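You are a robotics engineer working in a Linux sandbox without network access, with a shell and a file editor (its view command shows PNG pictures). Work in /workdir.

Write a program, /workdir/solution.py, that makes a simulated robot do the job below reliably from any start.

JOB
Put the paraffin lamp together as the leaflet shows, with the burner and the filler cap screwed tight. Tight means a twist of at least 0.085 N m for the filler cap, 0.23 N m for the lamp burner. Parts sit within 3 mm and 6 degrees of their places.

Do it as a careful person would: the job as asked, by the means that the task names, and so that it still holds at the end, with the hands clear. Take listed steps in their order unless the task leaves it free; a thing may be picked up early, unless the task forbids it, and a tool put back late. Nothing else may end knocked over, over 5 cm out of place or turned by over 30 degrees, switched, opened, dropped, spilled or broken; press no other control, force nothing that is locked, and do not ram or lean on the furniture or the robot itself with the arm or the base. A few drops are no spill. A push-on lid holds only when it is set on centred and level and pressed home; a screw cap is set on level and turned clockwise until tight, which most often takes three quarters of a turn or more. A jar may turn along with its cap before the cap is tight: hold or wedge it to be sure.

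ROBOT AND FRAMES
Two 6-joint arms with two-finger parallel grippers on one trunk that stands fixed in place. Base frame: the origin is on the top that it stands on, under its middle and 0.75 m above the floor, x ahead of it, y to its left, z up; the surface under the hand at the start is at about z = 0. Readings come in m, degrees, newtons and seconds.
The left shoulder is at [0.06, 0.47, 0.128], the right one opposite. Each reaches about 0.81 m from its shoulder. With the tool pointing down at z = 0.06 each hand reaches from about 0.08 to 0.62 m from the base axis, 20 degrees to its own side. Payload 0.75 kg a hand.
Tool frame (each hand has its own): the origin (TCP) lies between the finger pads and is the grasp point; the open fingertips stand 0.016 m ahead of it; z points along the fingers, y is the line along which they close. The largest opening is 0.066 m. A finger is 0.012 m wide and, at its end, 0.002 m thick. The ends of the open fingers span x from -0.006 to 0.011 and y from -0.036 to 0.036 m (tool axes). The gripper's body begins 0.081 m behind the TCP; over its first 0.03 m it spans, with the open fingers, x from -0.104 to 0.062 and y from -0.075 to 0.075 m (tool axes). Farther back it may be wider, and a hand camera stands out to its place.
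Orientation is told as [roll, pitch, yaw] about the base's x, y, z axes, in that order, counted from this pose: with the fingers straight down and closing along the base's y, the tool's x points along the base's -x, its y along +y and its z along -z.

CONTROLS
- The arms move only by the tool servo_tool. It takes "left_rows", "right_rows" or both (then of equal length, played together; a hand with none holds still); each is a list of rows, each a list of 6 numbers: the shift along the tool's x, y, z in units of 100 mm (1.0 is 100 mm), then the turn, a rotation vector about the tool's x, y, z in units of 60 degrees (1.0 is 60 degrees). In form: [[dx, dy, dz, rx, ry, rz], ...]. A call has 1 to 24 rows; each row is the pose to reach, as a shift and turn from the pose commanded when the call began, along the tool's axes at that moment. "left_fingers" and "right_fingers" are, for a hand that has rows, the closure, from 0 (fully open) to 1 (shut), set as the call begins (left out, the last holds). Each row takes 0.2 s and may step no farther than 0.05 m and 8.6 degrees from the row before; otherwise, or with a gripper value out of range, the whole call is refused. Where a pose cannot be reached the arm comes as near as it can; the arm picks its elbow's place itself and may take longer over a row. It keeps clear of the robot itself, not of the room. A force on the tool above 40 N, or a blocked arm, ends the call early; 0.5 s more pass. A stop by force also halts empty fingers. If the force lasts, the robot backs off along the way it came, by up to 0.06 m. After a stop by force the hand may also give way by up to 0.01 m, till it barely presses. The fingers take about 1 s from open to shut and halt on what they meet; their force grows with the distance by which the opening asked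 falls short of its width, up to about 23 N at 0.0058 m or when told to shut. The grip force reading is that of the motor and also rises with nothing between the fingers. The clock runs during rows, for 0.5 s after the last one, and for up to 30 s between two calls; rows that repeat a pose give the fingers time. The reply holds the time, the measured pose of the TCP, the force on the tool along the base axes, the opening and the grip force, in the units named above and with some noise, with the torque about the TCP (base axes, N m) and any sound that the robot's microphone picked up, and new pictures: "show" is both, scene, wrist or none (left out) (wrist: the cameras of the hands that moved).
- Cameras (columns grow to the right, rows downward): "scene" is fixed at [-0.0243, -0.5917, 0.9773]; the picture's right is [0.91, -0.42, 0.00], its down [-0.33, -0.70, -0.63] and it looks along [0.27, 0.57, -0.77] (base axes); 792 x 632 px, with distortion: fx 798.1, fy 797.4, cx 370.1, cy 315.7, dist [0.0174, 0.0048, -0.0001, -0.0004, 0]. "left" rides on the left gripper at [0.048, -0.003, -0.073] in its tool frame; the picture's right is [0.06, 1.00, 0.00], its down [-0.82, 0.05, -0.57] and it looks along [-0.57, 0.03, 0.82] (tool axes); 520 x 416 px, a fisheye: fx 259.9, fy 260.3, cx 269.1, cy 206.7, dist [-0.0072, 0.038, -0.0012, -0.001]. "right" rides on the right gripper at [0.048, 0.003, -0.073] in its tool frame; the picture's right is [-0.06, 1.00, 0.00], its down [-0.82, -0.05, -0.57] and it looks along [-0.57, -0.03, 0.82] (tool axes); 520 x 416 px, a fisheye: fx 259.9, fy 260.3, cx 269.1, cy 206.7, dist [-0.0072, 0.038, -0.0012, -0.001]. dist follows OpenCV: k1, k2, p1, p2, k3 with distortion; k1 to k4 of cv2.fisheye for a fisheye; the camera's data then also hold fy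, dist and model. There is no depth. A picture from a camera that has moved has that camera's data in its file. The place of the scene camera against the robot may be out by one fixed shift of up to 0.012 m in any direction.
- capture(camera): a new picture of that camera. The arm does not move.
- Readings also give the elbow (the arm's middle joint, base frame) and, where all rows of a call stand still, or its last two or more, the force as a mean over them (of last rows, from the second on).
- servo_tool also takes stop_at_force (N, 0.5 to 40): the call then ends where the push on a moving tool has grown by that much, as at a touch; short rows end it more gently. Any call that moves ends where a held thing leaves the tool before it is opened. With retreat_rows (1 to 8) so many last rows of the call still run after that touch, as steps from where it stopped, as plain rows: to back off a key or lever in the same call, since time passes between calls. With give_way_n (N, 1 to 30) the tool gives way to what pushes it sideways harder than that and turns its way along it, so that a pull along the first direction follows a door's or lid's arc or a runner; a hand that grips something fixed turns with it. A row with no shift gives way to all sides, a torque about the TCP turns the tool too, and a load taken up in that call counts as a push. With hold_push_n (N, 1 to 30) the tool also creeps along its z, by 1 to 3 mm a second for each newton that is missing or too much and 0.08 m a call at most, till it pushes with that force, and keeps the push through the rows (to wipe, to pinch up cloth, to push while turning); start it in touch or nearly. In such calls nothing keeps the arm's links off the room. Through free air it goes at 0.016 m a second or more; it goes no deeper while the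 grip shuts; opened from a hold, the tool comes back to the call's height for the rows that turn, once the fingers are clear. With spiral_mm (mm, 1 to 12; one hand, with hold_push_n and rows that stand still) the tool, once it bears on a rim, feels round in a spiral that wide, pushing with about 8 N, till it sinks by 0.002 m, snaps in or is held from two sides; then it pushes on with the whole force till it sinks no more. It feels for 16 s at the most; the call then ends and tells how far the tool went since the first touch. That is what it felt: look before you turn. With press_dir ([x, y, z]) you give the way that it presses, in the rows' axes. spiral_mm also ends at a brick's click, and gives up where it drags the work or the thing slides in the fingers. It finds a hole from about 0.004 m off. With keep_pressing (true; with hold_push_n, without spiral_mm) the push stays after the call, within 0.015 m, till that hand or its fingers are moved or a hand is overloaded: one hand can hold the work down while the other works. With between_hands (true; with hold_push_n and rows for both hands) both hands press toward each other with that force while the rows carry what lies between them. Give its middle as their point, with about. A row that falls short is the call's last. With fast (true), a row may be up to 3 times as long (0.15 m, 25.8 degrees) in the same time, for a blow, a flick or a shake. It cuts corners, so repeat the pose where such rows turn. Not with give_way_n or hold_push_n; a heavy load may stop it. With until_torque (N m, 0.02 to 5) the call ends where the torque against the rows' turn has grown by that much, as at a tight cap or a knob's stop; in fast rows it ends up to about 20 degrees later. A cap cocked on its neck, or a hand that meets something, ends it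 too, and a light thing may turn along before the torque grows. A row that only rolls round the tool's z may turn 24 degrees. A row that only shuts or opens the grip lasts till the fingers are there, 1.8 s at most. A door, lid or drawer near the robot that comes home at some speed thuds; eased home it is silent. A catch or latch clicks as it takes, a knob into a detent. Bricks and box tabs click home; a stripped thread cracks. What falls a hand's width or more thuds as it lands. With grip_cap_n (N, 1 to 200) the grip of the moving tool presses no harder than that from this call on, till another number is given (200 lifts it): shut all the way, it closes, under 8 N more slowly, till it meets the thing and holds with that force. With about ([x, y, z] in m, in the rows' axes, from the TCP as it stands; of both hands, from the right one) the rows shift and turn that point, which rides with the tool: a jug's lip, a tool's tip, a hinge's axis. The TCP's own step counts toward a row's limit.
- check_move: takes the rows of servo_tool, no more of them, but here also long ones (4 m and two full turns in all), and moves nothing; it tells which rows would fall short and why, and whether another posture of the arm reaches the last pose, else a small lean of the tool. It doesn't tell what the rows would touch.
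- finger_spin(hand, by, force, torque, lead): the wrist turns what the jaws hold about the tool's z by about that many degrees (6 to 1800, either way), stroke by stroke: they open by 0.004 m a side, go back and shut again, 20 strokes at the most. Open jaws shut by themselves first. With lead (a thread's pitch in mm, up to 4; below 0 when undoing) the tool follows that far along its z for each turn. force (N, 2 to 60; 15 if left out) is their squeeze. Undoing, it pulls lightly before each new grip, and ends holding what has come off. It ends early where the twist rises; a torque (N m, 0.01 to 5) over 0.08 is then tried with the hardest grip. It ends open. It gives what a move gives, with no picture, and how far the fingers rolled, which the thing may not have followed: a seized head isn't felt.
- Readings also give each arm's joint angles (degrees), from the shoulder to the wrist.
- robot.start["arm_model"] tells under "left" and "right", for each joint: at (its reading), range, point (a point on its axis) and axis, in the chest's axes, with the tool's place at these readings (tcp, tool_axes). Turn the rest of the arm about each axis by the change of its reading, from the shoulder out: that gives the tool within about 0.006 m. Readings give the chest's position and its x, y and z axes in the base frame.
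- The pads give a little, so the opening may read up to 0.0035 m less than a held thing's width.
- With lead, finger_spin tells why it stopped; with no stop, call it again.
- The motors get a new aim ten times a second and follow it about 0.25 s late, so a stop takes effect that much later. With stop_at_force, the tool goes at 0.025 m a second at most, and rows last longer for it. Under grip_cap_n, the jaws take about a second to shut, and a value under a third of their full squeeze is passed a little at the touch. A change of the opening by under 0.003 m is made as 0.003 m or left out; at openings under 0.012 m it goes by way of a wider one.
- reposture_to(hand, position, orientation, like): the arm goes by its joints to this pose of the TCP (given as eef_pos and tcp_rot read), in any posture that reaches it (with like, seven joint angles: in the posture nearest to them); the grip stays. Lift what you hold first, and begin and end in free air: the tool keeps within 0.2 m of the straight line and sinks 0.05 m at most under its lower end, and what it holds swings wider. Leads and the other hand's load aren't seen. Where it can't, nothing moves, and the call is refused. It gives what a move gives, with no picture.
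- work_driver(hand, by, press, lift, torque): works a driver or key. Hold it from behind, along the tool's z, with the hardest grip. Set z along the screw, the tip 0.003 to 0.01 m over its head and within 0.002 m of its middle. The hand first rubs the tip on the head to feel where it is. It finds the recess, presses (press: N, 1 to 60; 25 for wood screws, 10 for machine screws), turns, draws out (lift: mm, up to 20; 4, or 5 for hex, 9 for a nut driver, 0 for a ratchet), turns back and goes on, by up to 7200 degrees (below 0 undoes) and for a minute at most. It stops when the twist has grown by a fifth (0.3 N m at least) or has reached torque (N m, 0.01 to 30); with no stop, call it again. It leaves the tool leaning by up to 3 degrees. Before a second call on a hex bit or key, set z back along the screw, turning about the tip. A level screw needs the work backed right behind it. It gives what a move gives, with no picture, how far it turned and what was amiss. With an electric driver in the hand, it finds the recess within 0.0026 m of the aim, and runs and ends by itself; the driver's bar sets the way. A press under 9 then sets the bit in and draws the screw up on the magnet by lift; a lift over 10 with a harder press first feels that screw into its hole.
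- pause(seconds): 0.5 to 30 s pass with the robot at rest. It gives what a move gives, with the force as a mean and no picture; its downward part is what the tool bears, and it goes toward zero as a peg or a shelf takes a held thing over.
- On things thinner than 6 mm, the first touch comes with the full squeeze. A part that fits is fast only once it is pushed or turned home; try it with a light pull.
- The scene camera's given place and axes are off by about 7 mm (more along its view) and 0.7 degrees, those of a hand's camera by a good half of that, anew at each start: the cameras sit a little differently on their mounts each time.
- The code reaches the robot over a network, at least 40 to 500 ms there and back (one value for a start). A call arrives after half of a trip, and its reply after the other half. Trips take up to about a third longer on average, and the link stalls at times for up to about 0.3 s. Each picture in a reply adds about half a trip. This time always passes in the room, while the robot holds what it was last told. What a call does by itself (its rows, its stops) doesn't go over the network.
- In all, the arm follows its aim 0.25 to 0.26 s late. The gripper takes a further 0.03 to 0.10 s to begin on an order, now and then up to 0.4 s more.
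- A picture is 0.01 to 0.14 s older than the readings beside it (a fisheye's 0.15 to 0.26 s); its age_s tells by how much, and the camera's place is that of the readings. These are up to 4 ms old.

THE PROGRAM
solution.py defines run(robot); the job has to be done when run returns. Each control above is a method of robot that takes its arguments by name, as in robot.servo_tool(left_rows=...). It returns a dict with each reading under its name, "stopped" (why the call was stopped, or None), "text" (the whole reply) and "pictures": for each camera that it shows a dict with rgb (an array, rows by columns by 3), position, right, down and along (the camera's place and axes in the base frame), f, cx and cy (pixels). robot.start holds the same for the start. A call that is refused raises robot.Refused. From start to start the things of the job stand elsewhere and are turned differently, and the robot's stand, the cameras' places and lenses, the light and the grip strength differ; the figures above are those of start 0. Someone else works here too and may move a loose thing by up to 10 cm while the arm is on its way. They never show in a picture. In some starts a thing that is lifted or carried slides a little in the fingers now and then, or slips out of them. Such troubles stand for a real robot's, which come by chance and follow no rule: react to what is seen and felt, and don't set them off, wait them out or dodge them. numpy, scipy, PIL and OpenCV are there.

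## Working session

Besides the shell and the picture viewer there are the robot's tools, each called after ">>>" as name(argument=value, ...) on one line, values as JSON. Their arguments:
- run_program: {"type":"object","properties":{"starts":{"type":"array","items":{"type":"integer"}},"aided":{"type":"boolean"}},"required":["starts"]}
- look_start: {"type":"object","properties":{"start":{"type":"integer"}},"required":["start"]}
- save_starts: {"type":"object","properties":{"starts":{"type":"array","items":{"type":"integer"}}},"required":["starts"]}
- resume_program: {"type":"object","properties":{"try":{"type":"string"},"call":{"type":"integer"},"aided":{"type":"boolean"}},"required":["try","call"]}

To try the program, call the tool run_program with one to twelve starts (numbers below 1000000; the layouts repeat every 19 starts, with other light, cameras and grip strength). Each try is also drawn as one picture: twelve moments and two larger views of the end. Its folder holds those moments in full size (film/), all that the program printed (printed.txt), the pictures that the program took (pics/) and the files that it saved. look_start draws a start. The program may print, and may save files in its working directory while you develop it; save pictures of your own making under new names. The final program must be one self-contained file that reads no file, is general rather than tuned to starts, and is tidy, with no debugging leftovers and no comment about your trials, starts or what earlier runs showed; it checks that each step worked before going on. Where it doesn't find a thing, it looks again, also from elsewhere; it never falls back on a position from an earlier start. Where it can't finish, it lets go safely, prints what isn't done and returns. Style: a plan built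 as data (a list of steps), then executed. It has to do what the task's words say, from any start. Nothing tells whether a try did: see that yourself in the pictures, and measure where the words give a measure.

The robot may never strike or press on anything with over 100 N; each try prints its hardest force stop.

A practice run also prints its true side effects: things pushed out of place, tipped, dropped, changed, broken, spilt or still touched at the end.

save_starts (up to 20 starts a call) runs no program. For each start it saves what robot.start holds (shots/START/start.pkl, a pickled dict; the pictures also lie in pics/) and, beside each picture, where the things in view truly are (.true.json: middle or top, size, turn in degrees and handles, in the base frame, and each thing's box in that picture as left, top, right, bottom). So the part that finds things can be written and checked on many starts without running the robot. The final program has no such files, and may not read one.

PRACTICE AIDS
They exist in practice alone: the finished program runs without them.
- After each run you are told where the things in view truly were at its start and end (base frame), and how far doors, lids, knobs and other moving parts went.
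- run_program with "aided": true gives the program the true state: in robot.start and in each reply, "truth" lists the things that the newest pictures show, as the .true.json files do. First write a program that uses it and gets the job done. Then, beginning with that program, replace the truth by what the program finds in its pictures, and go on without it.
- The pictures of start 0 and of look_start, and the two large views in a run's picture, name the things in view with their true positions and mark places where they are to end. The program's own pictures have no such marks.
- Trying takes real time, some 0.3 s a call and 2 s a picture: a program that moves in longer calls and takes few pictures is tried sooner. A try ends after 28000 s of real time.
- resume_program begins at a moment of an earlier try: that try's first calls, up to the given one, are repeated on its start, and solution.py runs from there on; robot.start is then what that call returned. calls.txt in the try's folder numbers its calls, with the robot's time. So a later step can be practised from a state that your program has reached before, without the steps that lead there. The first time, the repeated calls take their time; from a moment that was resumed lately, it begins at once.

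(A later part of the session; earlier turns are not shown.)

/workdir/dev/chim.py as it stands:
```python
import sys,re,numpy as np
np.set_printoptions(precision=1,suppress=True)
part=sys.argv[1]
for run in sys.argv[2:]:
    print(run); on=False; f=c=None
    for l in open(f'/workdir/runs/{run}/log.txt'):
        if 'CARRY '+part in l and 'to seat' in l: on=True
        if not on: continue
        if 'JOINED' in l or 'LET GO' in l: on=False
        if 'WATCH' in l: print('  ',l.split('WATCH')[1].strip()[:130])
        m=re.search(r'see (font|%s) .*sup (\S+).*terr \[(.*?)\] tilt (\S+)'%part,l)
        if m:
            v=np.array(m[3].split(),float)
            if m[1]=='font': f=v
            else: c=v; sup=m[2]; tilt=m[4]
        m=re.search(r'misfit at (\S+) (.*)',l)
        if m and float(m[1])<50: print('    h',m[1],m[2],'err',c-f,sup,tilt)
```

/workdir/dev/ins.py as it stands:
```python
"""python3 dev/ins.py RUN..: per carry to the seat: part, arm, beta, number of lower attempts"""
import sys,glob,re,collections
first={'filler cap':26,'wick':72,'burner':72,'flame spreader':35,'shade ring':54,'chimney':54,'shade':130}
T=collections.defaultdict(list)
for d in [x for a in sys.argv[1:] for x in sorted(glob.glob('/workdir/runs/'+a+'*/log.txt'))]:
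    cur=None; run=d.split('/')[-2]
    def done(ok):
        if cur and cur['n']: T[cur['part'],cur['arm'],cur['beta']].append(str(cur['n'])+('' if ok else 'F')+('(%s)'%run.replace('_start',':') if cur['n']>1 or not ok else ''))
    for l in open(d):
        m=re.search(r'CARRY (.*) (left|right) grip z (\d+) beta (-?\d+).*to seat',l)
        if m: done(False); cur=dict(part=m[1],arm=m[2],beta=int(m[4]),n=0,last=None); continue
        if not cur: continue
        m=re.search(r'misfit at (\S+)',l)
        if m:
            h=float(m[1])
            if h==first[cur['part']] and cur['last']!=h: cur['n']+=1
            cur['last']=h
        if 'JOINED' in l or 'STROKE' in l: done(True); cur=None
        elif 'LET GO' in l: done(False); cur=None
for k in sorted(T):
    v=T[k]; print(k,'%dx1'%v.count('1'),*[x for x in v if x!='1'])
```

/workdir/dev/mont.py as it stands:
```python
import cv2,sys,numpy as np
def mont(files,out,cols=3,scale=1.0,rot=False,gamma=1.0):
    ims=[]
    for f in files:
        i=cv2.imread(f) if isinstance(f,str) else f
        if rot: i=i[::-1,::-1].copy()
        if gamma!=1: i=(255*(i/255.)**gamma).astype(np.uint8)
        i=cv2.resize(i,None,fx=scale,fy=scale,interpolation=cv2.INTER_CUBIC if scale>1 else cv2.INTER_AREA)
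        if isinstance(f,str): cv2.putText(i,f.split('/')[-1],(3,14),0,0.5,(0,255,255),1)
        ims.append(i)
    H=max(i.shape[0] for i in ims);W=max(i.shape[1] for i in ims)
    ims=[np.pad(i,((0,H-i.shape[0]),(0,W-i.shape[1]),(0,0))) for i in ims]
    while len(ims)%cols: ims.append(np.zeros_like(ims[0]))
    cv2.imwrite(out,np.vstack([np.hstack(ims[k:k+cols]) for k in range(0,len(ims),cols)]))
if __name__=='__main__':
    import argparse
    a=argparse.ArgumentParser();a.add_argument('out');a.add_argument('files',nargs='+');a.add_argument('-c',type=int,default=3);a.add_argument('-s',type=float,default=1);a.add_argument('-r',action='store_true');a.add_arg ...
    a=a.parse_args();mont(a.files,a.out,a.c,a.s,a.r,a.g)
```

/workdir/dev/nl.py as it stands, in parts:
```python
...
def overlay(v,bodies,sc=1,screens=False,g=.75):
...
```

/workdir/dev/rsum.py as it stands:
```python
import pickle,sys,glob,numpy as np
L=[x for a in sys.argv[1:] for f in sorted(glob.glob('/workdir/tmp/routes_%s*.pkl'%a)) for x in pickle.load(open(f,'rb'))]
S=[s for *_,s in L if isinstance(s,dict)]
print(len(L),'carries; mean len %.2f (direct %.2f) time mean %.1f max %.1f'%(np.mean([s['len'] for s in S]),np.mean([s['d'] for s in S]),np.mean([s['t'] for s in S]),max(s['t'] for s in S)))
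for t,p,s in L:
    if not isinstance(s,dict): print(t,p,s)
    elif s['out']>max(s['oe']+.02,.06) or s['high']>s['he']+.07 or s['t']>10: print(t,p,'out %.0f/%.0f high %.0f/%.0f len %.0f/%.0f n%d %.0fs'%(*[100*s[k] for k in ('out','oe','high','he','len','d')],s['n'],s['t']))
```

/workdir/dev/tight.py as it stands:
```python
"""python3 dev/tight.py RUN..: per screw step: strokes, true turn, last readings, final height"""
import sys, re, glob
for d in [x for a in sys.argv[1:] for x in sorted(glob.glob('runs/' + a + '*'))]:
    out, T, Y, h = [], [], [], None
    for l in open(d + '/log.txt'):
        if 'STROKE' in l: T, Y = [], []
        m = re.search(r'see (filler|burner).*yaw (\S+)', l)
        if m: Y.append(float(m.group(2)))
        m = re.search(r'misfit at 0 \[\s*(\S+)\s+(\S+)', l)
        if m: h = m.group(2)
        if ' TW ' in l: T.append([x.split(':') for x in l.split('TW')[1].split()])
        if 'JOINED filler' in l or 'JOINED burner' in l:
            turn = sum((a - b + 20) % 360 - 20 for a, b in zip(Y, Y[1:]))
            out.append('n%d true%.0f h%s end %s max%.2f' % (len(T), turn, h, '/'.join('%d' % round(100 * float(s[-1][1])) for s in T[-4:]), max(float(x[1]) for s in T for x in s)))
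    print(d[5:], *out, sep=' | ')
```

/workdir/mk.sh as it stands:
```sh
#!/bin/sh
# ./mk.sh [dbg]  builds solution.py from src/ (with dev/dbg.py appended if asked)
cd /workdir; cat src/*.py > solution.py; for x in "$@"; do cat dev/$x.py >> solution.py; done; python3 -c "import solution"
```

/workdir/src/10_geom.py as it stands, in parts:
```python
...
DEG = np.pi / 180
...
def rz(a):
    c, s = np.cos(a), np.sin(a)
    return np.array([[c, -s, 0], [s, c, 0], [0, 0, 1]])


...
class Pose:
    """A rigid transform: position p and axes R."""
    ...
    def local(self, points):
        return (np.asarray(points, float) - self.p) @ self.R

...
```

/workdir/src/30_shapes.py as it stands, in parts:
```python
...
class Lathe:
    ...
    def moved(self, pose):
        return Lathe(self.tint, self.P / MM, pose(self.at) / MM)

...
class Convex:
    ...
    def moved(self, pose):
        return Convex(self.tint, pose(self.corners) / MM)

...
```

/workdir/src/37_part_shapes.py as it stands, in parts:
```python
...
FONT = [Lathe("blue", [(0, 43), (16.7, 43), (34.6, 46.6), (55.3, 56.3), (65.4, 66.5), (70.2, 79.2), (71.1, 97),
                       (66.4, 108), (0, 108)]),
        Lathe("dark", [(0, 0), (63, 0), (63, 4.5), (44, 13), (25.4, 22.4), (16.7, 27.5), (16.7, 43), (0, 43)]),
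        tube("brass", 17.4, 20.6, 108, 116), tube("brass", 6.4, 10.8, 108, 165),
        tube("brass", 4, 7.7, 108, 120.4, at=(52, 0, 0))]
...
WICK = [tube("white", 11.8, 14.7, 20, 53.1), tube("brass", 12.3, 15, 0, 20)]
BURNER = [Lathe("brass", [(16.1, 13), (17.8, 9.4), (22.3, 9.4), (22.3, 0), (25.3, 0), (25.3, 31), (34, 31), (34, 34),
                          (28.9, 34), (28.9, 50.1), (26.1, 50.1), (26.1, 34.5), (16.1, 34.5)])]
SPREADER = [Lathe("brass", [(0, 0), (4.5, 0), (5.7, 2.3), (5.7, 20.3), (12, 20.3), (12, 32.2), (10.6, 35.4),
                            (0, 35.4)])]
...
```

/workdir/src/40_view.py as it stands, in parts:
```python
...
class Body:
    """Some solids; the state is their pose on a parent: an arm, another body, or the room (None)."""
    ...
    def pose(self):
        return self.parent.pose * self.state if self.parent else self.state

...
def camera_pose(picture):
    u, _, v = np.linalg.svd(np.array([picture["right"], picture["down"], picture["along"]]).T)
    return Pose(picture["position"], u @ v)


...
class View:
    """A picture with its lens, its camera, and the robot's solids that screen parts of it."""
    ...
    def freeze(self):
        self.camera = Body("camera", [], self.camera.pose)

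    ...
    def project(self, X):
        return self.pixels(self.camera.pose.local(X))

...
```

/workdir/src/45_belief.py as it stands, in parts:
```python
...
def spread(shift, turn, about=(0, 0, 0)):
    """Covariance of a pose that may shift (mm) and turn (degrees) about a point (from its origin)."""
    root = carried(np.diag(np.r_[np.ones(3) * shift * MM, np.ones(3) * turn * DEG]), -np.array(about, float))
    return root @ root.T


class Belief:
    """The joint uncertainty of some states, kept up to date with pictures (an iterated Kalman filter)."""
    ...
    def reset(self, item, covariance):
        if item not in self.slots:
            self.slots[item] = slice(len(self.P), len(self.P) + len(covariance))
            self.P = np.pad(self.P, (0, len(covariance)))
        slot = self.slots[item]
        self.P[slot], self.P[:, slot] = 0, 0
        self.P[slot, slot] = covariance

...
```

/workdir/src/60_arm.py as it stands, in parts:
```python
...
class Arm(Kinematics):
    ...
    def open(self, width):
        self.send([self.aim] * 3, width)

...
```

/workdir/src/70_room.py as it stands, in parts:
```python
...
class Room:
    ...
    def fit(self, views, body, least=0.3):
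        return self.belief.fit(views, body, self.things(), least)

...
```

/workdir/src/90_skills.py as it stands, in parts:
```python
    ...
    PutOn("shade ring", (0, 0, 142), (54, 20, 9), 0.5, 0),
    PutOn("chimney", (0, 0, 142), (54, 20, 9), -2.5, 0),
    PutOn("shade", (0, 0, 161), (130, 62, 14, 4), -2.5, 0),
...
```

View /workdir/tmp/a.png

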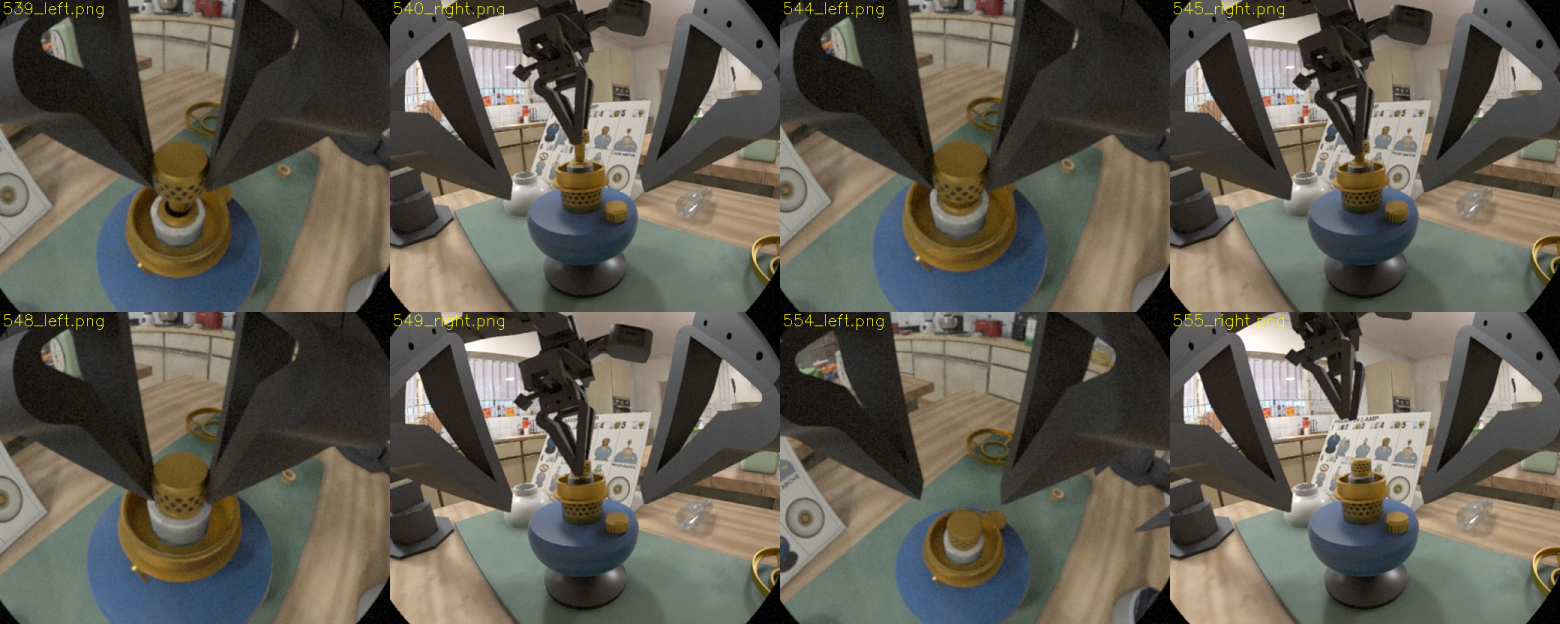

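```bash
cd /workdir && export OMP_NUM_THREADS=1; cat runs/048_start314/pics/555_right.json; echo; cat > dev/sprz.py <<'EOF'
from nl import *
d='/workdir/runs/048_start314/pics/'
def load(n):
    p=json.load(open(d+n+'.json')); p=p.get('camera',p); p['rgb']=cv2.imread(d+n+'.png')[...,::-1]; p.setdefault('f',p.get('fx')); return p
ims=[]
for n in sys.argv[1:]:
    p=load(n); cam=Body('c',[],camera_pose(p)); v=View(p,cam)
    lamp=Body('font',FONT+[s.moved(Pose([0,0,.108])) for s in BURNER+WICK],Pose([.289,.091,.012],rz(-90*DEG)))
    B=Belief(); B.reset(cam,spread(10,3)); s=B.fit([v],lamp,[],0); B.reset(cam,spread(2,.5)); s=B.fit([v],lamp,[],0); v.freeze()
    sp=Body('s',SPREADER,lamp.pose*Pose([0,0,.145])); B=Belief(); B.reset(sp,spread([.4,.4,3],1)); s2=B.fit([v],sp,[lamp],0)
    print(n,'lamp',round(s,2),'spreader',s2 and round(s2,2),(lamp.pose.local(sp.pose.p)-[0,0,.145])*1e3)
    sp.state=lamp.pose*Pose([0,0,.145])
    im=overlay(v,[lamp,sp],8)[::-1,::-1]; u,w=(v.project(lamp.pose([0,0,.15]))*8).astype(int); ims.append(im[w-220:w+220,u-220:u+220][::-1,::-1])
cv2.imwrite('/workdir/tmp/a.png',np.hstack(ims))
EOF
python3 dev/sprz.py 555_right 554_left; ls runs/048_start314/pics | grep png | sort -n | awk -F_ '$1>555 && $1<630' | tr '\n' ' '
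```

```text
{"position": [0.1375, -0.0677, 0.2326], "right": [-0.7558, 0.6528, -0.0515], "down": [0.1024, 0.1955, 0.9753], "along": [0.6468, 0.7319, -0.2146], "f": 259.9, "cx": 269.1, "cy": 206.7, "fy": 260.3, "dist": [-0.0072, 0.038, -0.0012, -0.001], "model": "fisheye", "age_s": 0.173}
555_right lamp 0.54 spreader 0.6 [ 0.18  0.23 -3.65]
554_left lamp 0.44 spreader 0.33 [ 0.02 -0.03  3.54]
562_scene.png 565_right.png 567_right.png 572_right.png 575_right.png 576_scene.png 580_right.png 581_left.png 584_right.png 585_left.png 594_right.png 595_left.png 600_right.png 601_left.png 604_right.png 605_left.png 616_right.png 617_left.png 622_right.png 623_left.png 
```

View /workdir/tmp/a.png

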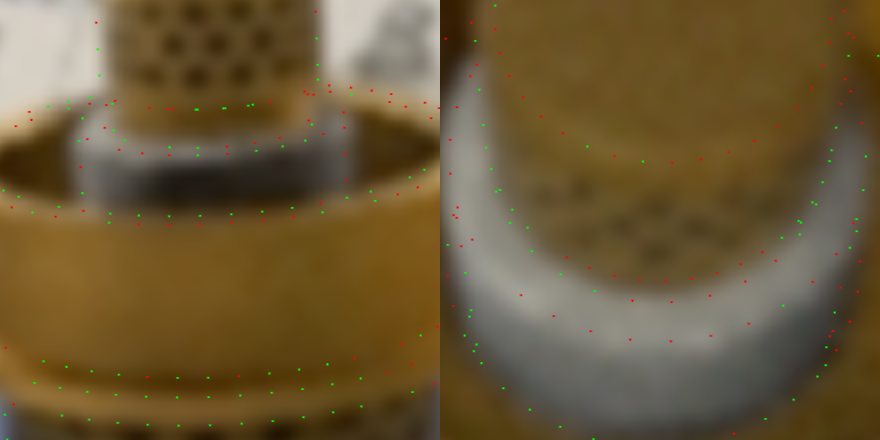

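```bash
cd /workdir && export OMP_NUM_THREADS=1; cp tmp/a.png tmp/b.png; sed -i "s#/workdir/tmp/a.png#/workdir/tmp/c.png#" dev/sprz.py; python3 dev/sprz.py 575_right 580_right 581_left 584_right 585_left 594_right 595_left; cat tmp/c1.txt
```

```text
575_right lamp 0.27 spreader 0.31 [ 0.04  0.19 -0.73]
580_right lamp 0.24 spreader 0.29 [0.12 0.16 2.41]
581_left lamp 0.48 spreader 0.44 [ 0.07 -0.09 -1.98]
584_right lamp 0.29 spreader 0.35 [ 0.08  0.16 -0.49]
585_left lamp 0.49 spreader 0.38 [ 0.04 -0.09 -2.8 ]
594_right lamp 0.28 spreader 0.39 [ 0.12  0.14 -0.1 ]
595_left lamp 0.47 spreader 0.44 [-0.02 -0.03 -2.65]
```

```bash
cd /workdir && while pgrep -f routes.py >/dev/null; do sleep 5; done; cat tmp/c1.txt; python3 dev/rsum.py c; ./mk.sh dbg
```

```text
147 carries; mean len 0.39 (direct 0.29) time mean 0.8 max 1.5
```

>>> run_program(starts=[321,314,306,318,315,341], aided=true)

```text
start 321: the program ran to its end; ended at 2057 s after 929 calls; force stops 0; side effects: none; picture: runs/050_start321/film.png
truly, at the start (base frame, m): round wick middle [0.265, 0.36, 0.039], turned 149.0 degrees; flame spreader middle [0.46, 0.043, 0.03], turned 15.0 degrees; shade ring middle [0.482, -0.168, 0.023], turned -120.0 degrees; lamp chimney middle [0.058, 0.117, 0.026], turned -82.0 degrees; opal lamp shade middle [0.38, 0.36, 0.052], turned -90.0 degrees; filler cap middle [0.141, 0.123, 0.007], turned 168.0 degrees; lamp burner middle [0.322, -0.106, 0.037], turned 175.0 degrees; lamp font middle [0.29, 0.09, 0.095], turned -90.0 degrees; lamp board middle [0.32, 0.09, 0.012], turned -90.0 degrees; paraffin lamp leaflet middle [0.609, 0.39, 0.133], turned -83.0 degrees; khaki shorts middle [0.341, -0.423, 0.034], its own corners (two of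 the hem, then the upper outer ends) [[0.351, -0.378, 0.001], [0.222, -0.387, 0.001], [0.223, -0.491, 0.006], [0.371, -0.517, 0.002]], the middle of its top edge [0.265, -0.444, 0.001], 18% lying open
truly, at the end (base frame, m): shade ring middle [0.289, 0.092, 0.168], turned -30.0 degrees; lamp chimney middle [0.289, 0.093, 0.221], turned -63.0 degrees; opal lamp shade middle [0.288, 0.091, 0.213], turned -142.0 degrees; khaki shorts middle [0.341, -0.423, 0.034], its own corners (two of the hem, then the upper outer ends) [[0.351, -0.378, 0.001], [0.222, -0.387, 0.001], [0.223, -0.491, 0.006], [0.371, -0.517, 0.002]], the middle of its top edge [0.265, -0.444, 0.001], 18% lying open; paraffin lamp leaflet middle [0.609, 0.39, 0.133], turned -83.0 degrees
burner: the left arm stopped: stopped in row 7 (left hand): the held thing left the tool; the commanded pose is now the measured one
burner: the left arm stopped: stopped in row 8 (left hand): the held thing left the tool; the commanded pose is now the measured one
shade ring: the right arm stopped: stopped in row 6 (right hand): the held thing left the tool; the commanded pose is now the measured one
The lamp is put together.

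[1470 c929 2057s] END mem 360 cpu 256

start 314: the program ran to its end; ended at 1714 s after 843 calls; force stops 0; side effects: none; picture: runs/050_start314/film.png
truly, at the start (base frame, m): round wick middle [0.141, 0.236, 0.027], turned 33.0 degrees; flame spreader middle [0.418, 0.105, 0.03], turned 151.0 degrees; shade ring middle [0.42, -0.2, 0.026], turned -12.0 degrees; lamp chimney middle [0.594, 0.002, 0.026], turned 77.0 degrees; opal lamp shade middle [0.351, 0.348, 0.052], turned 178.0 degrees; filler cap middle [0.178, 0.181, 0.019], turned -117.0 degrees; lamp burner middle [0.151, 0.055, 0.032], turned 101.0 degrees; khaki shorts middle [0.341, -0.424, 0.034], its own corners (two of the hem, then the upper outer ends) [[0.351, -0.378, 0.001], [0.222, -0.387, 0.001], [0.223, -0.491, 0.006], [0.371, -0.517, 0.002]], the middle of its top edge [0.265, -0.444, 0.001], 18% lying open; lamp font middle [0.29, 0.09, 0.095], turned -90.0 degrees; lamp board middle [0.32, 0.09, 0.012], turned -90.0 degrees; paraffin lamp leaflet middle [0.599, 0.375, 0.133], turned -86.0 degrees
truly, at the end (base frame, m): shade ring middle [0.29, 0.09, 0.168], turned 63.0 degrees; lamp chimney middle [0.289, 0.091, 0.221], turned 105.0 degrees; opal lamp shade middle [0.29, 0.089, 0.213], turned 90.0 degrees; filler cap middle [0.289, 0.039, 0.128], turned 45.0 degrees; khaki shorts middle [0.341, -0.424, 0.034], its own corners (two of the hem, then the upper outer ends) [[0.351, -0.378, 0.001], [0.222, -0.387, 0.001], [0.223, -0.491, 0.006], [0.371, -0.517, 0.002]], the middle of its top edge [0.265, -0.444, 0.001], 18% lying open; paraffin lamp leaflet middle [0.599, 0.375, 0.133], turned -86.0 degrees
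shade: the left arm stopped: stopped in row 8 (left hand): the held thing left the tool; the commanded pose is now the measured one
The lamp is put together.

[1277 c843 1714s] END mem 321 cpu 124

start 306: the program ran to its end; ended at 1310 s after 702 calls; force stops 0; side effects: none; picture: runs/050_start306/film.png
truly, at the start (base frame, m): round wick middle [0.417, -0.01, 0.039], turned -39.0 degrees; flame spreader middle [0.395, -0.119, 0.03], turned 178.0 degrees; shade ring middle [0.373, -0.26, 0.026], turned 14.0 degrees; lamp chimney middle [0.063, 0.114, 0.026], turned 108.0 degrees; opal lamp shade middle [0.38, 0.31, 0.052], turned -90.0 degrees; filler cap middle [0.155, 0.279, 0.007], turned 23.0 degrees; lamp burner middle [0.15, 0.184, 0.032], turned 143.0 degrees; lamp font middle [0.29, 0.04, 0.095], turned -90.0 degrees; lamp board middle [0.32, 0.04, 0.012], turned -90.0 degrees; paraffin lamp leaflet middle [0.617, 0.305, 0.133], turned -87.0 degrees
truly, at the end (base frame, m): shade ring middle [0.289, 0.041, 0.168], turned 72.0 degrees; lamp chimney middle [0.289, 0.042, 0.221], turned 105.0 degrees; opal lamp shade middle [0.29, 0.041, 0.213], turned -117.0 degrees; filler cap middle [0.289, -0.01, 0.128], turned -62.0 degrees; lamp burner middle [0.288, 0.042, 0.145], turned -128.0 degrees; khaki shorts middle [0.341, -0.473, 0.034], its own corners (two of the hem, then the upper outer ends) [[0.351, -0.428, 0.001], [0.222, -0.437, 0.001], [0.223, -0.541, 0.006], [0.371, -0.567, 0.002]], the middle of its top edge [0.265, -0.494, 0.001], 18% lying open
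The lamp is put together.

[1040 c702 1310s] END mem 320 cpu 94

start 318: the program ran to its end; ended at 1456 s after 760 calls; force stops 0; side effects: none; picture: runs/050_start318/film.png
truly, at the start (base frame, m): round wick middle [0.191, 0.381, 0.039], turned 119.0 degrees; flame spreader middle [0.416, -0.264, 0.03], turned 15.0 degrees; shade ring middle [0.411, -0.101, 0.026], turned 134.0 degrees; lamp chimney middle [0.24, 0.274, 0.079], turned 36.0 degrees; opal lamp shade middle [0.38, 0.36, 0.052], turned -90.0 degrees; filler cap middle [0.177, 0.055, 0.019], turned 174.0 degrees; lamp burner middle [0.227, -0.07, 0.037], turned 29.0 degrees; khaki shorts middle [0.341, -0.424, 0.034], its own corners (two of the hem, then the upper outer ends) [[0.351, -0.378, 0.001], [0.222, -0.387, 0.001], [0.223, -0.491, 0.006], [0.371, -0.517, 0.002]], the middle of its top edge [0.265, -0.444, 0.001], 18% lying open; paraffin lamp leaflet middle [0.614, 0.371, 0.133], turned -85.0 degrees; lamp font middle [0.29, 0.09, 0.095], turned -90.0 degrees; lamp board middle [0.32, 0.09, 0.012], turned -90.0 degrees
truly, at the end (base frame, m): shade ring middle [0.288, 0.091, 0.168], turned -162.0 degrees; lamp chimney middle [0.29, 0.091, 0.221], turned 33.0 degrees; opal lamp shade middle [0.289, 0.09, 0.213], turned -129.0 degrees; filler cap middle [0.288, 0.039, 0.128], turned -175.0 degrees; lamp burner middle [0.29, 0.091, 0.145], turned 44.0 degrees; khaki shorts middle [0.341, -0.424, 0.034], its own corners (two of the hem, then the upper outer ends) [[0.351, -0.378, 0.001], [0.222, -0.387, 0.001], [0.223, -0.491, 0.006], [0.371, -0.517, 0.002]], the middle of its top edge [0.265, -0.444, 0.001], 18% lying open; paraffin lamp leaflet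 middle [0.614, 0.371, 0.133], turned -85.0 degrees
shade: the left arm stopped: stopped in row 12 (left hand): the held thing left the tool; the commanded pose is now the measured one
shade: the left arm stopped: stopped in row 9 (left hand): the held thing left the tool; the commanded pose is now the measured one
The lamp is put together.

[1133 c760 1456s] END mem 320 cpu 109

start 315: the program ran to its end; ended at 1576 s after 797 calls; force stops 0; side effects: none; picture: runs/050_start315/film.png
truly, at the start (base frame, m): round wick middle [0.227, 0.393, 0.039], turned -29.0 degrees; flame spreader middle [0.286, -0.272, 0.03], turned 39.0 degrees; shade ring middle [0.412, -0.267, 0.026], turned 77.0 degrees; lamp chimney middle [0.388, 0.225, 0.079], turned -165.0 degrees; opal lamp shade middle [0.261, 0.267, 0.052], turned -77.0 degrees; filler cap middle [0.186, 0.136, 0.019], turned 24.0 degrees; lamp burner middle [0.177, -0.132, 0.037], turned -111.0 degrees; lamp font middle [0.29, 0.04, 0.095], turned -90.0 degrees; lamp board middle [0.32, 0.04, 0.012], turned -90.0 degrees; paraffin lamp leaflet middle [0.591, 0.298, 0.133], turned -90.0 degrees
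truly, at the end (base frame, m): shade ring middle [0.289, 0.041, 0.168], turned 137.0 degrees; lamp chimney middle [0.289, 0.041, 0.221], turned 166.0 degrees; opal lamp shade middle [0.289, 0.04, 0.213], turned -69.0 degrees; filler cap middle [0.289, -0.011, 0.128], turned -61.0 degrees; lamp burner middle [0.288, 0.041, 0.145], turned -93.0 degrees; khaki shorts middle [0.341, -0.473, 0.034], its own corners (two of the hem, then the upper outer ends) [[0.351, -0.428, 0.001], [0.222, -0.437, 0.001], [0.223, -0.541, 0.006], [0.371, -0.567, 0.002]], the middle of its top edge [0.265, -0.494, 0.001], 18% lying open; paraffin lamp leaflet middle [0.591, 0.298, 0.133], turned -90.0 degrees
chimney: the left arm stopped: stopped in row 1 (left hand): the held thing left the tool; the commanded pose is now the measured one
The lamp is put together.

[1183 c797 1576s] END mem 323 cpu 117

start 341: the program ran to its end; ended at 1407 s after 687 calls; force stops 0; side effects: none; picture: runs/050_start341/film.png
truly, at the start (base frame, m): round wick middle [0.415, 0.08, 0.039], turned 14.0 degrees; flame spreader middle [0.15, -0.077, 0.018], turned 70.0 degrees; shade ring middle [0.453, -0.225, 0.026], turned 121.0 degrees; lamp chimney middle [0.26, 0.209, 0.079], turned 179.0 degrees; opal lamp shade middle [0.38, 0.31, 0.052], turned -90.0 degrees; filler cap middle [0.147, 0.229, 0.007], turned -164.0 degrees; lamp burner middle [0.142, 0.067, 0.025], turned 27.0 degrees; lamp font middle [0.29, 0.04, 0.095], turned -90.0 degrees; lamp board middle [0.32, 0.04, 0.012], turned -90.0 degrees; paraffin lamp leaflet middle [0.626, 0.318, 0.133], turned -100.0 degrees
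truly, at the end (base frame, m): shade ring middle [0.288, 0.041, 0.168], turned -170.0 degrees; lamp chimney middle [0.289, 0.042, 0.221], turned 163.0 degrees; opal lamp shade middle [0.289, 0.041, 0.213], turned -111.0 degrees; filler cap middle [0.288, -0.01, 0.128], turned 84.0 degrees; lamp burner middle [0.289, 0.041, 0.145], turned 31.0 degrees; khaki shorts middle [0.341, -0.473, 0.034], its own corners (two of the hem, then the upper outer ends) [[0.351, -0.428, 0.001], [0.222, -0.437, 0.001], [0.223, -0.541, 0.006], [0.371, -0.567, 0.002]], the middle of its top edge [0.265, -0.494, 0.001], 18% lying open
The lamp is put together.

[1064 c687 1407s] END mem 326 cpu 97
```

```bash
cd /workdir; grep -c "DEBUG" solution.py; for d in runs/050_*; do echo $d; grep -h "JOINED flame\|JOINED wick\|spreader: in place" $d/log.txt | cut -c1-130; done; python3 dev/tight.py 050; python3 dev/ins.py 050 | grep -v "^.*x1$"
```

```text
1
runs/050_start306
[521 c310 558s] JOINED wick ([0.29, 0.041, 0.147], 0, -30.0) ([0.29, 0.04, 0.095], 0, -90.0)
flame spreader: in place within 0.7 mm and 0.3 degrees
[788 c507 913s] JOINED flame spreader ([0.289, 0.042, 0.175], 0, -162.0) ([0.289, 0.042, 0.095], 0, -90.0)
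runs/050_start314
[532 c279 574s] JOINED wick ([0.29, 0.09, 0.147], 0, 46.0) ([0.29, 0.09, 0.095], 0, -90.0)
flame spreader: in place within 3.1 mm and 1.3 degrees
[830 c497 988s] JOINED flame spreader ([0.29, 0.091, 0.175], 0, -135.0) ([0.29, 0.091, 0.095], 0, -91.0)
runs/050_start315
[524 c297 584s] JOINED wick ([0.289, 0.041, 0.147], 0, -82.0) ([0.29, 0.04, 0.095], 0, -90.0)
flame spreader: in place within 0.7 mm and 0.4 degrees
[803 c500 966s] JOINED flame spreader ([0.29, 0.041, 0.175], 0, 96.0) ([0.289, 0.041, 0.095], 0, -91.0)
runs/050_start318
[519 c296 533s] JOINED wick ([0.289, 0.089, 0.147], 0, 84.0) ([0.289, 0.09, 0.095], 0, -91.0)
flame spreader: in place within 0.8 mm and 0.5 degrees
[794 c506 888s] JOINED flame spreader ([0.289, 0.091, 0.175], 0, -58.0) ([0.289, 0.091, 0.095], 0, -91.0)
runs/050_start321
[749 c356 788s] JOINED wick ([0.291, 0.091, 0.147], 0, 111.0) ([0.29, 0.091, 0.095], 0, -90.0)
flame spreader: in place within 0.2 mm and 1.4 degrees
[1144 c660 1459s] JOINED flame spreader ([0.289, 0.092, 0.175], 0, 6.0) ([0.289, 0.092, 0.095], 0, -90.0)
runs/050_start341
[518 c277 573s] JOINED wick ([0.289, 0.04, 0.147], 0, 11.0) ([0.289, 0.041, 0.095], 0, -91.0)
flame spreader: in place within 0.5 mm and 0.7 degrees
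[806 c489 982s] JOINED flame spreader ([0.289, 0.041, 0.175], 0, 94.0) ([0.289, 0.042, 0.095], 0, -91.0)
050_start306 | n10 true731 h0.8 end 4/16/15/18 max0.18 | n5 true714 h0.1 end 11/38/43/46 max0.46
050_start314 | n10 true720 h0.3 end 6/17/32/27 max0.32 | n5 true728 h0.1 end 7/43/38/43 max0.43
050_start315 | n11 true735 h0.5 end 13/17/31/27 max0.31 | n5 true716 h0.3 end 6/38/49/48 max0.49
050_start318 | n11 true735 h0.5 end 4/17/22/22 max0.22 | n5 true716 h0.3 end 7/39/43/50 max0.50
050_start321 | n10 true720 h0.3 end 3/16/18/28 max0.28 | n5 true718 h0.1 end 11/48/48/46 max0.48
050_start341 | n10 true730 h0.5 end 3/17/16/21 max0.21 | n5 true729 h0.1 end 8/43/42/49 max0.49
('chimney', 'left', 23) 1x1 3(050:315)
('chimney', 'right', 56) 0x1 3(050:314)
('shade ring', 'right', 11) 2x1 2(050:315)
```

```bash
cd /workdir && python3 - <<'EOF'
import pickle,glob,numpy as np
for d in sorted(glob.glob('runs/050_*')):
    f=open(d+'/replies.pkl','rb'); pickle.load(f); i=0
    while True:
        try: n,k,r=pickle.load(f)
        except EOFError: break
        i+=1
        if isinstance(r,dict) and r.get('stopped'):
            side='left' if 'left' in r['stopped'] else 'right'
            print(d[9:],i,side,np.round(r[side+'_eef_pos'],2),[l for l in r['text'].split('\n') if l.startswith('heard')])
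EOF
grep -h "JOINED flame" runs/0[34]*/log.txt | grep -o "(\[[^]]*\], [0-9]*" | grep -v "0.095\]" | sed 's/.*, \(0\.[0-9]*\)\], \([0-9]*\)/\1 tilt \2/' | sort | uniq -c
```

```text
start314 742 left [0.35 0.35 0.12] []
start315 600 left [0.38 0.22 0.18] []
start318 627 left [0.38 0.36 0.13] []
start318 662 left [0.39 0.36 0.13] []
start321 373 left [ 0.33 -0.07  0.16] []
start321 412 left [ 0.31 -0.09  0.09] []
start321 681 left [0.26 0.5  0.31] []
     89 0.175 tilt 0
```

```bash
cd /workdir && export OMP_NUM_THREADS=1; python3 dev/chim.py chimney 050_start314 050_start315 | cut -c1-150 | uniq; cat dev/ins.py
```

```text
050_start314
   (array([-180. ,   72.7,   44.5]), array([ 89.9, -13.8, 119.8, -40.6,  62.3,  83.4])) own [-35.8 -83.  163.2]
    h 0 [ 8.  49.9  1.3] [-7.9 -1.1] err [-3.3  0.8 -3.6] 0.47 2/2
    h 20 [ 2.4 -2.4  0.6] [-0.2  2.4] err [-2.2  1.2 -1.9] 0.48 1/0
    h 20 [1.4 0.7 0.6] [-0.5  1.3] err [-1.8  1.  -1.8] 0.52 1/1
    h 9 [3.2 5.4 0.2] [1.2 3. ] err [-1.6  1.2 -1.1] 0.54 0/1
    h 0 [ 3.6 54.6  0.8] [-0.2  3.6] err [-3.5  0.8  0.1] 0.54 1/1
    h 20 [1.7 0.7 0.3] [1.2 1.2] err [-2.   0.2  2.2] 0.57 0/1
    h 9 [0.7 7.6 0.6] [-0.5  0.4] err [-2.2  0.8  1.2] 0.55 1/1
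   (array([ 57.5, 186.8,  48.2]), array([ 22.8,  -2.2, 107. ,  46.9,  74.7, -96.3])) own [-35.3 -87.4 163.4]
    h 0 [ 2.8 54.8  0.9] [-2.1  1.9] err [-0.3 -0.6  2.4] 0.58 1/1
    h 20 [ 0.8 -0.9  0.2] [0.8 0.3] err [-0.5 -1.1  1.5] 0.58 0/0
    h 9 [0.2 2.7 0.2] [ 0.1 -0.1] err [-0.1 -0.6  1.2] 0.56 1/0
    h 0 [ 2.2 -0.2  0.4] [-2.1  0.6] err [-0.2 -0.6  1.4] 0.58 1/0
    h 0 [ 0.8 -0.4  0.1] [-0.8  0.1] err [0.4 0.6 1.1] 0.58 1/0
    h 0 [ 0.7 -0.1  0.2] [-0.7 -0.3] err [ 0.  -0.4  1.4] 0.47 0/0
050_start315
   (array([-180.3,  -74.1,   43.7]), array([ 88.1,  11.4,  91.7, -39.9,  65.1,  81.8])) own [ -5.1  75.2 212. ]
    h 0 [ 4.8 54.6  2.9] [-4.8  0.2] err [-1.5 -1.7  2.1] 0.49 4/4
    h 20 [ 0.8 -4.7  0.2] [ 0.8 -0.2] err [-0.4 -0.4  0.8] 0.60 1/1
    h 9 [1.7 6.3 1. ] [1.6 0.7] err [-0.2  0.   0.9] 0.60 1/0
    h 0 [ 2.1 53.9  0.7] [ 2.  -0.6] err [-2.6 -1.4  2.4] 0.62 1/1
    h 20 [1.7 0.3 0.4] [1.7 0.2] err [-1.   0.1  0.8] 0.61 0/0
    h 9 [2.2 6.6 0.9] [2.1 0.7] err [-0.1 -0.5  1.1] 0.57 1/0
   (array([  58.6, -188.1,   43.7]), array([ 40.6,  12.3,  90.2,  45. ,  67.3, -78.8])) own [-10.9  75.3 213.4]
    h 0 [ 4.5 55.   0.8] [4.5 0.2] err [-0.9  0.1  2.4] 0.60 1/1
    h 20 [ 0.2 -1.1  1.1] [-0.1  0.2] err [-0.6 -1.   1.4] 0.55 1/1
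    h 9 [ 0.2 -0.4  0.5] [ 0.  -0.2] err [-0.6 -0.3  1.1] 0.61 0/0
    h 0 [ 0.2 -0.6  0.2] [-0.2  0.1] err [-0.4 -0.4  0.9] 0.64 0/0
    h 0 [ 0.4 -0.6  0.3] [-0.4 -0.1] err [-0.4 -0.2  0.9] 0.64 0/0
"""python3 dev/ins.py RUN..: per carry to the seat: part, arm, beta, number of lower attempts"""
import sys,glob,re,collections
first={'filler cap':26,'wick':72,'burner':72,'flame spreader':35,'shade ring':54,'chimney':54,'shade':130}
T=collections.defaultdict(list)
for d in [x for a in sys.argv[1:] for x in sorted(glob.glob('/workdir/runs/'+a+'*/log.txt'))]:
    cur=None; run=d.split('/')[-2]
    def done(ok):
        if cur and cur['n']: T[cur['part'],cur['arm'],cur['beta']].append(str(cur['n'])+('' if ok else 'F')+('(%s)'%run.replace('_start',':') if cur['n']>1 or not ok else ''))
    for l in open(d):
        m=re.search(r'CARRY (.*) (left|right) grip z (\d+) beta (-?\d+).*to seat',l)
        if m: done(False); cur=dict(part=m[1],arm=m[2],beta=int(m[4]),n=0,last=None); continue
        if not cur: continue
        m=re.search(r'misfit at (\S+)',l)
        if m:
            h=float(m[1])
            if h==first[cur['part']] and cur['last']!=h: cur['n']+=1
            cur['last']=h
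        if 'JOINED' in l or 'STROKE' in l: done(True); cur=None
        elif 'LET GO' in l: done(False); cur=None
for k in sorted(T):
    v=T[k]; print(k,'%dx1'%v.count('1'),*[x for x in v if x!='1'])
```

```bash
cd /workdir && cp -r src old/src_050 && sed -i 's/PutOn("chimney", (0, 0, 142), (54, 20, 9), -2.5, 0)/PutOn("chimney", (0, 0, 142), (54, 20, 13.5, 8), -2.5, 0)/' src/90_skills.py && grep -n 'PutOn("chimney"' src/90_skills.py && ./mk.sh dbg
```

```text
21:    PutOn("chimney", (0, 0, 142), (54, 20, 13.5, 8), -2.5, 0),
```

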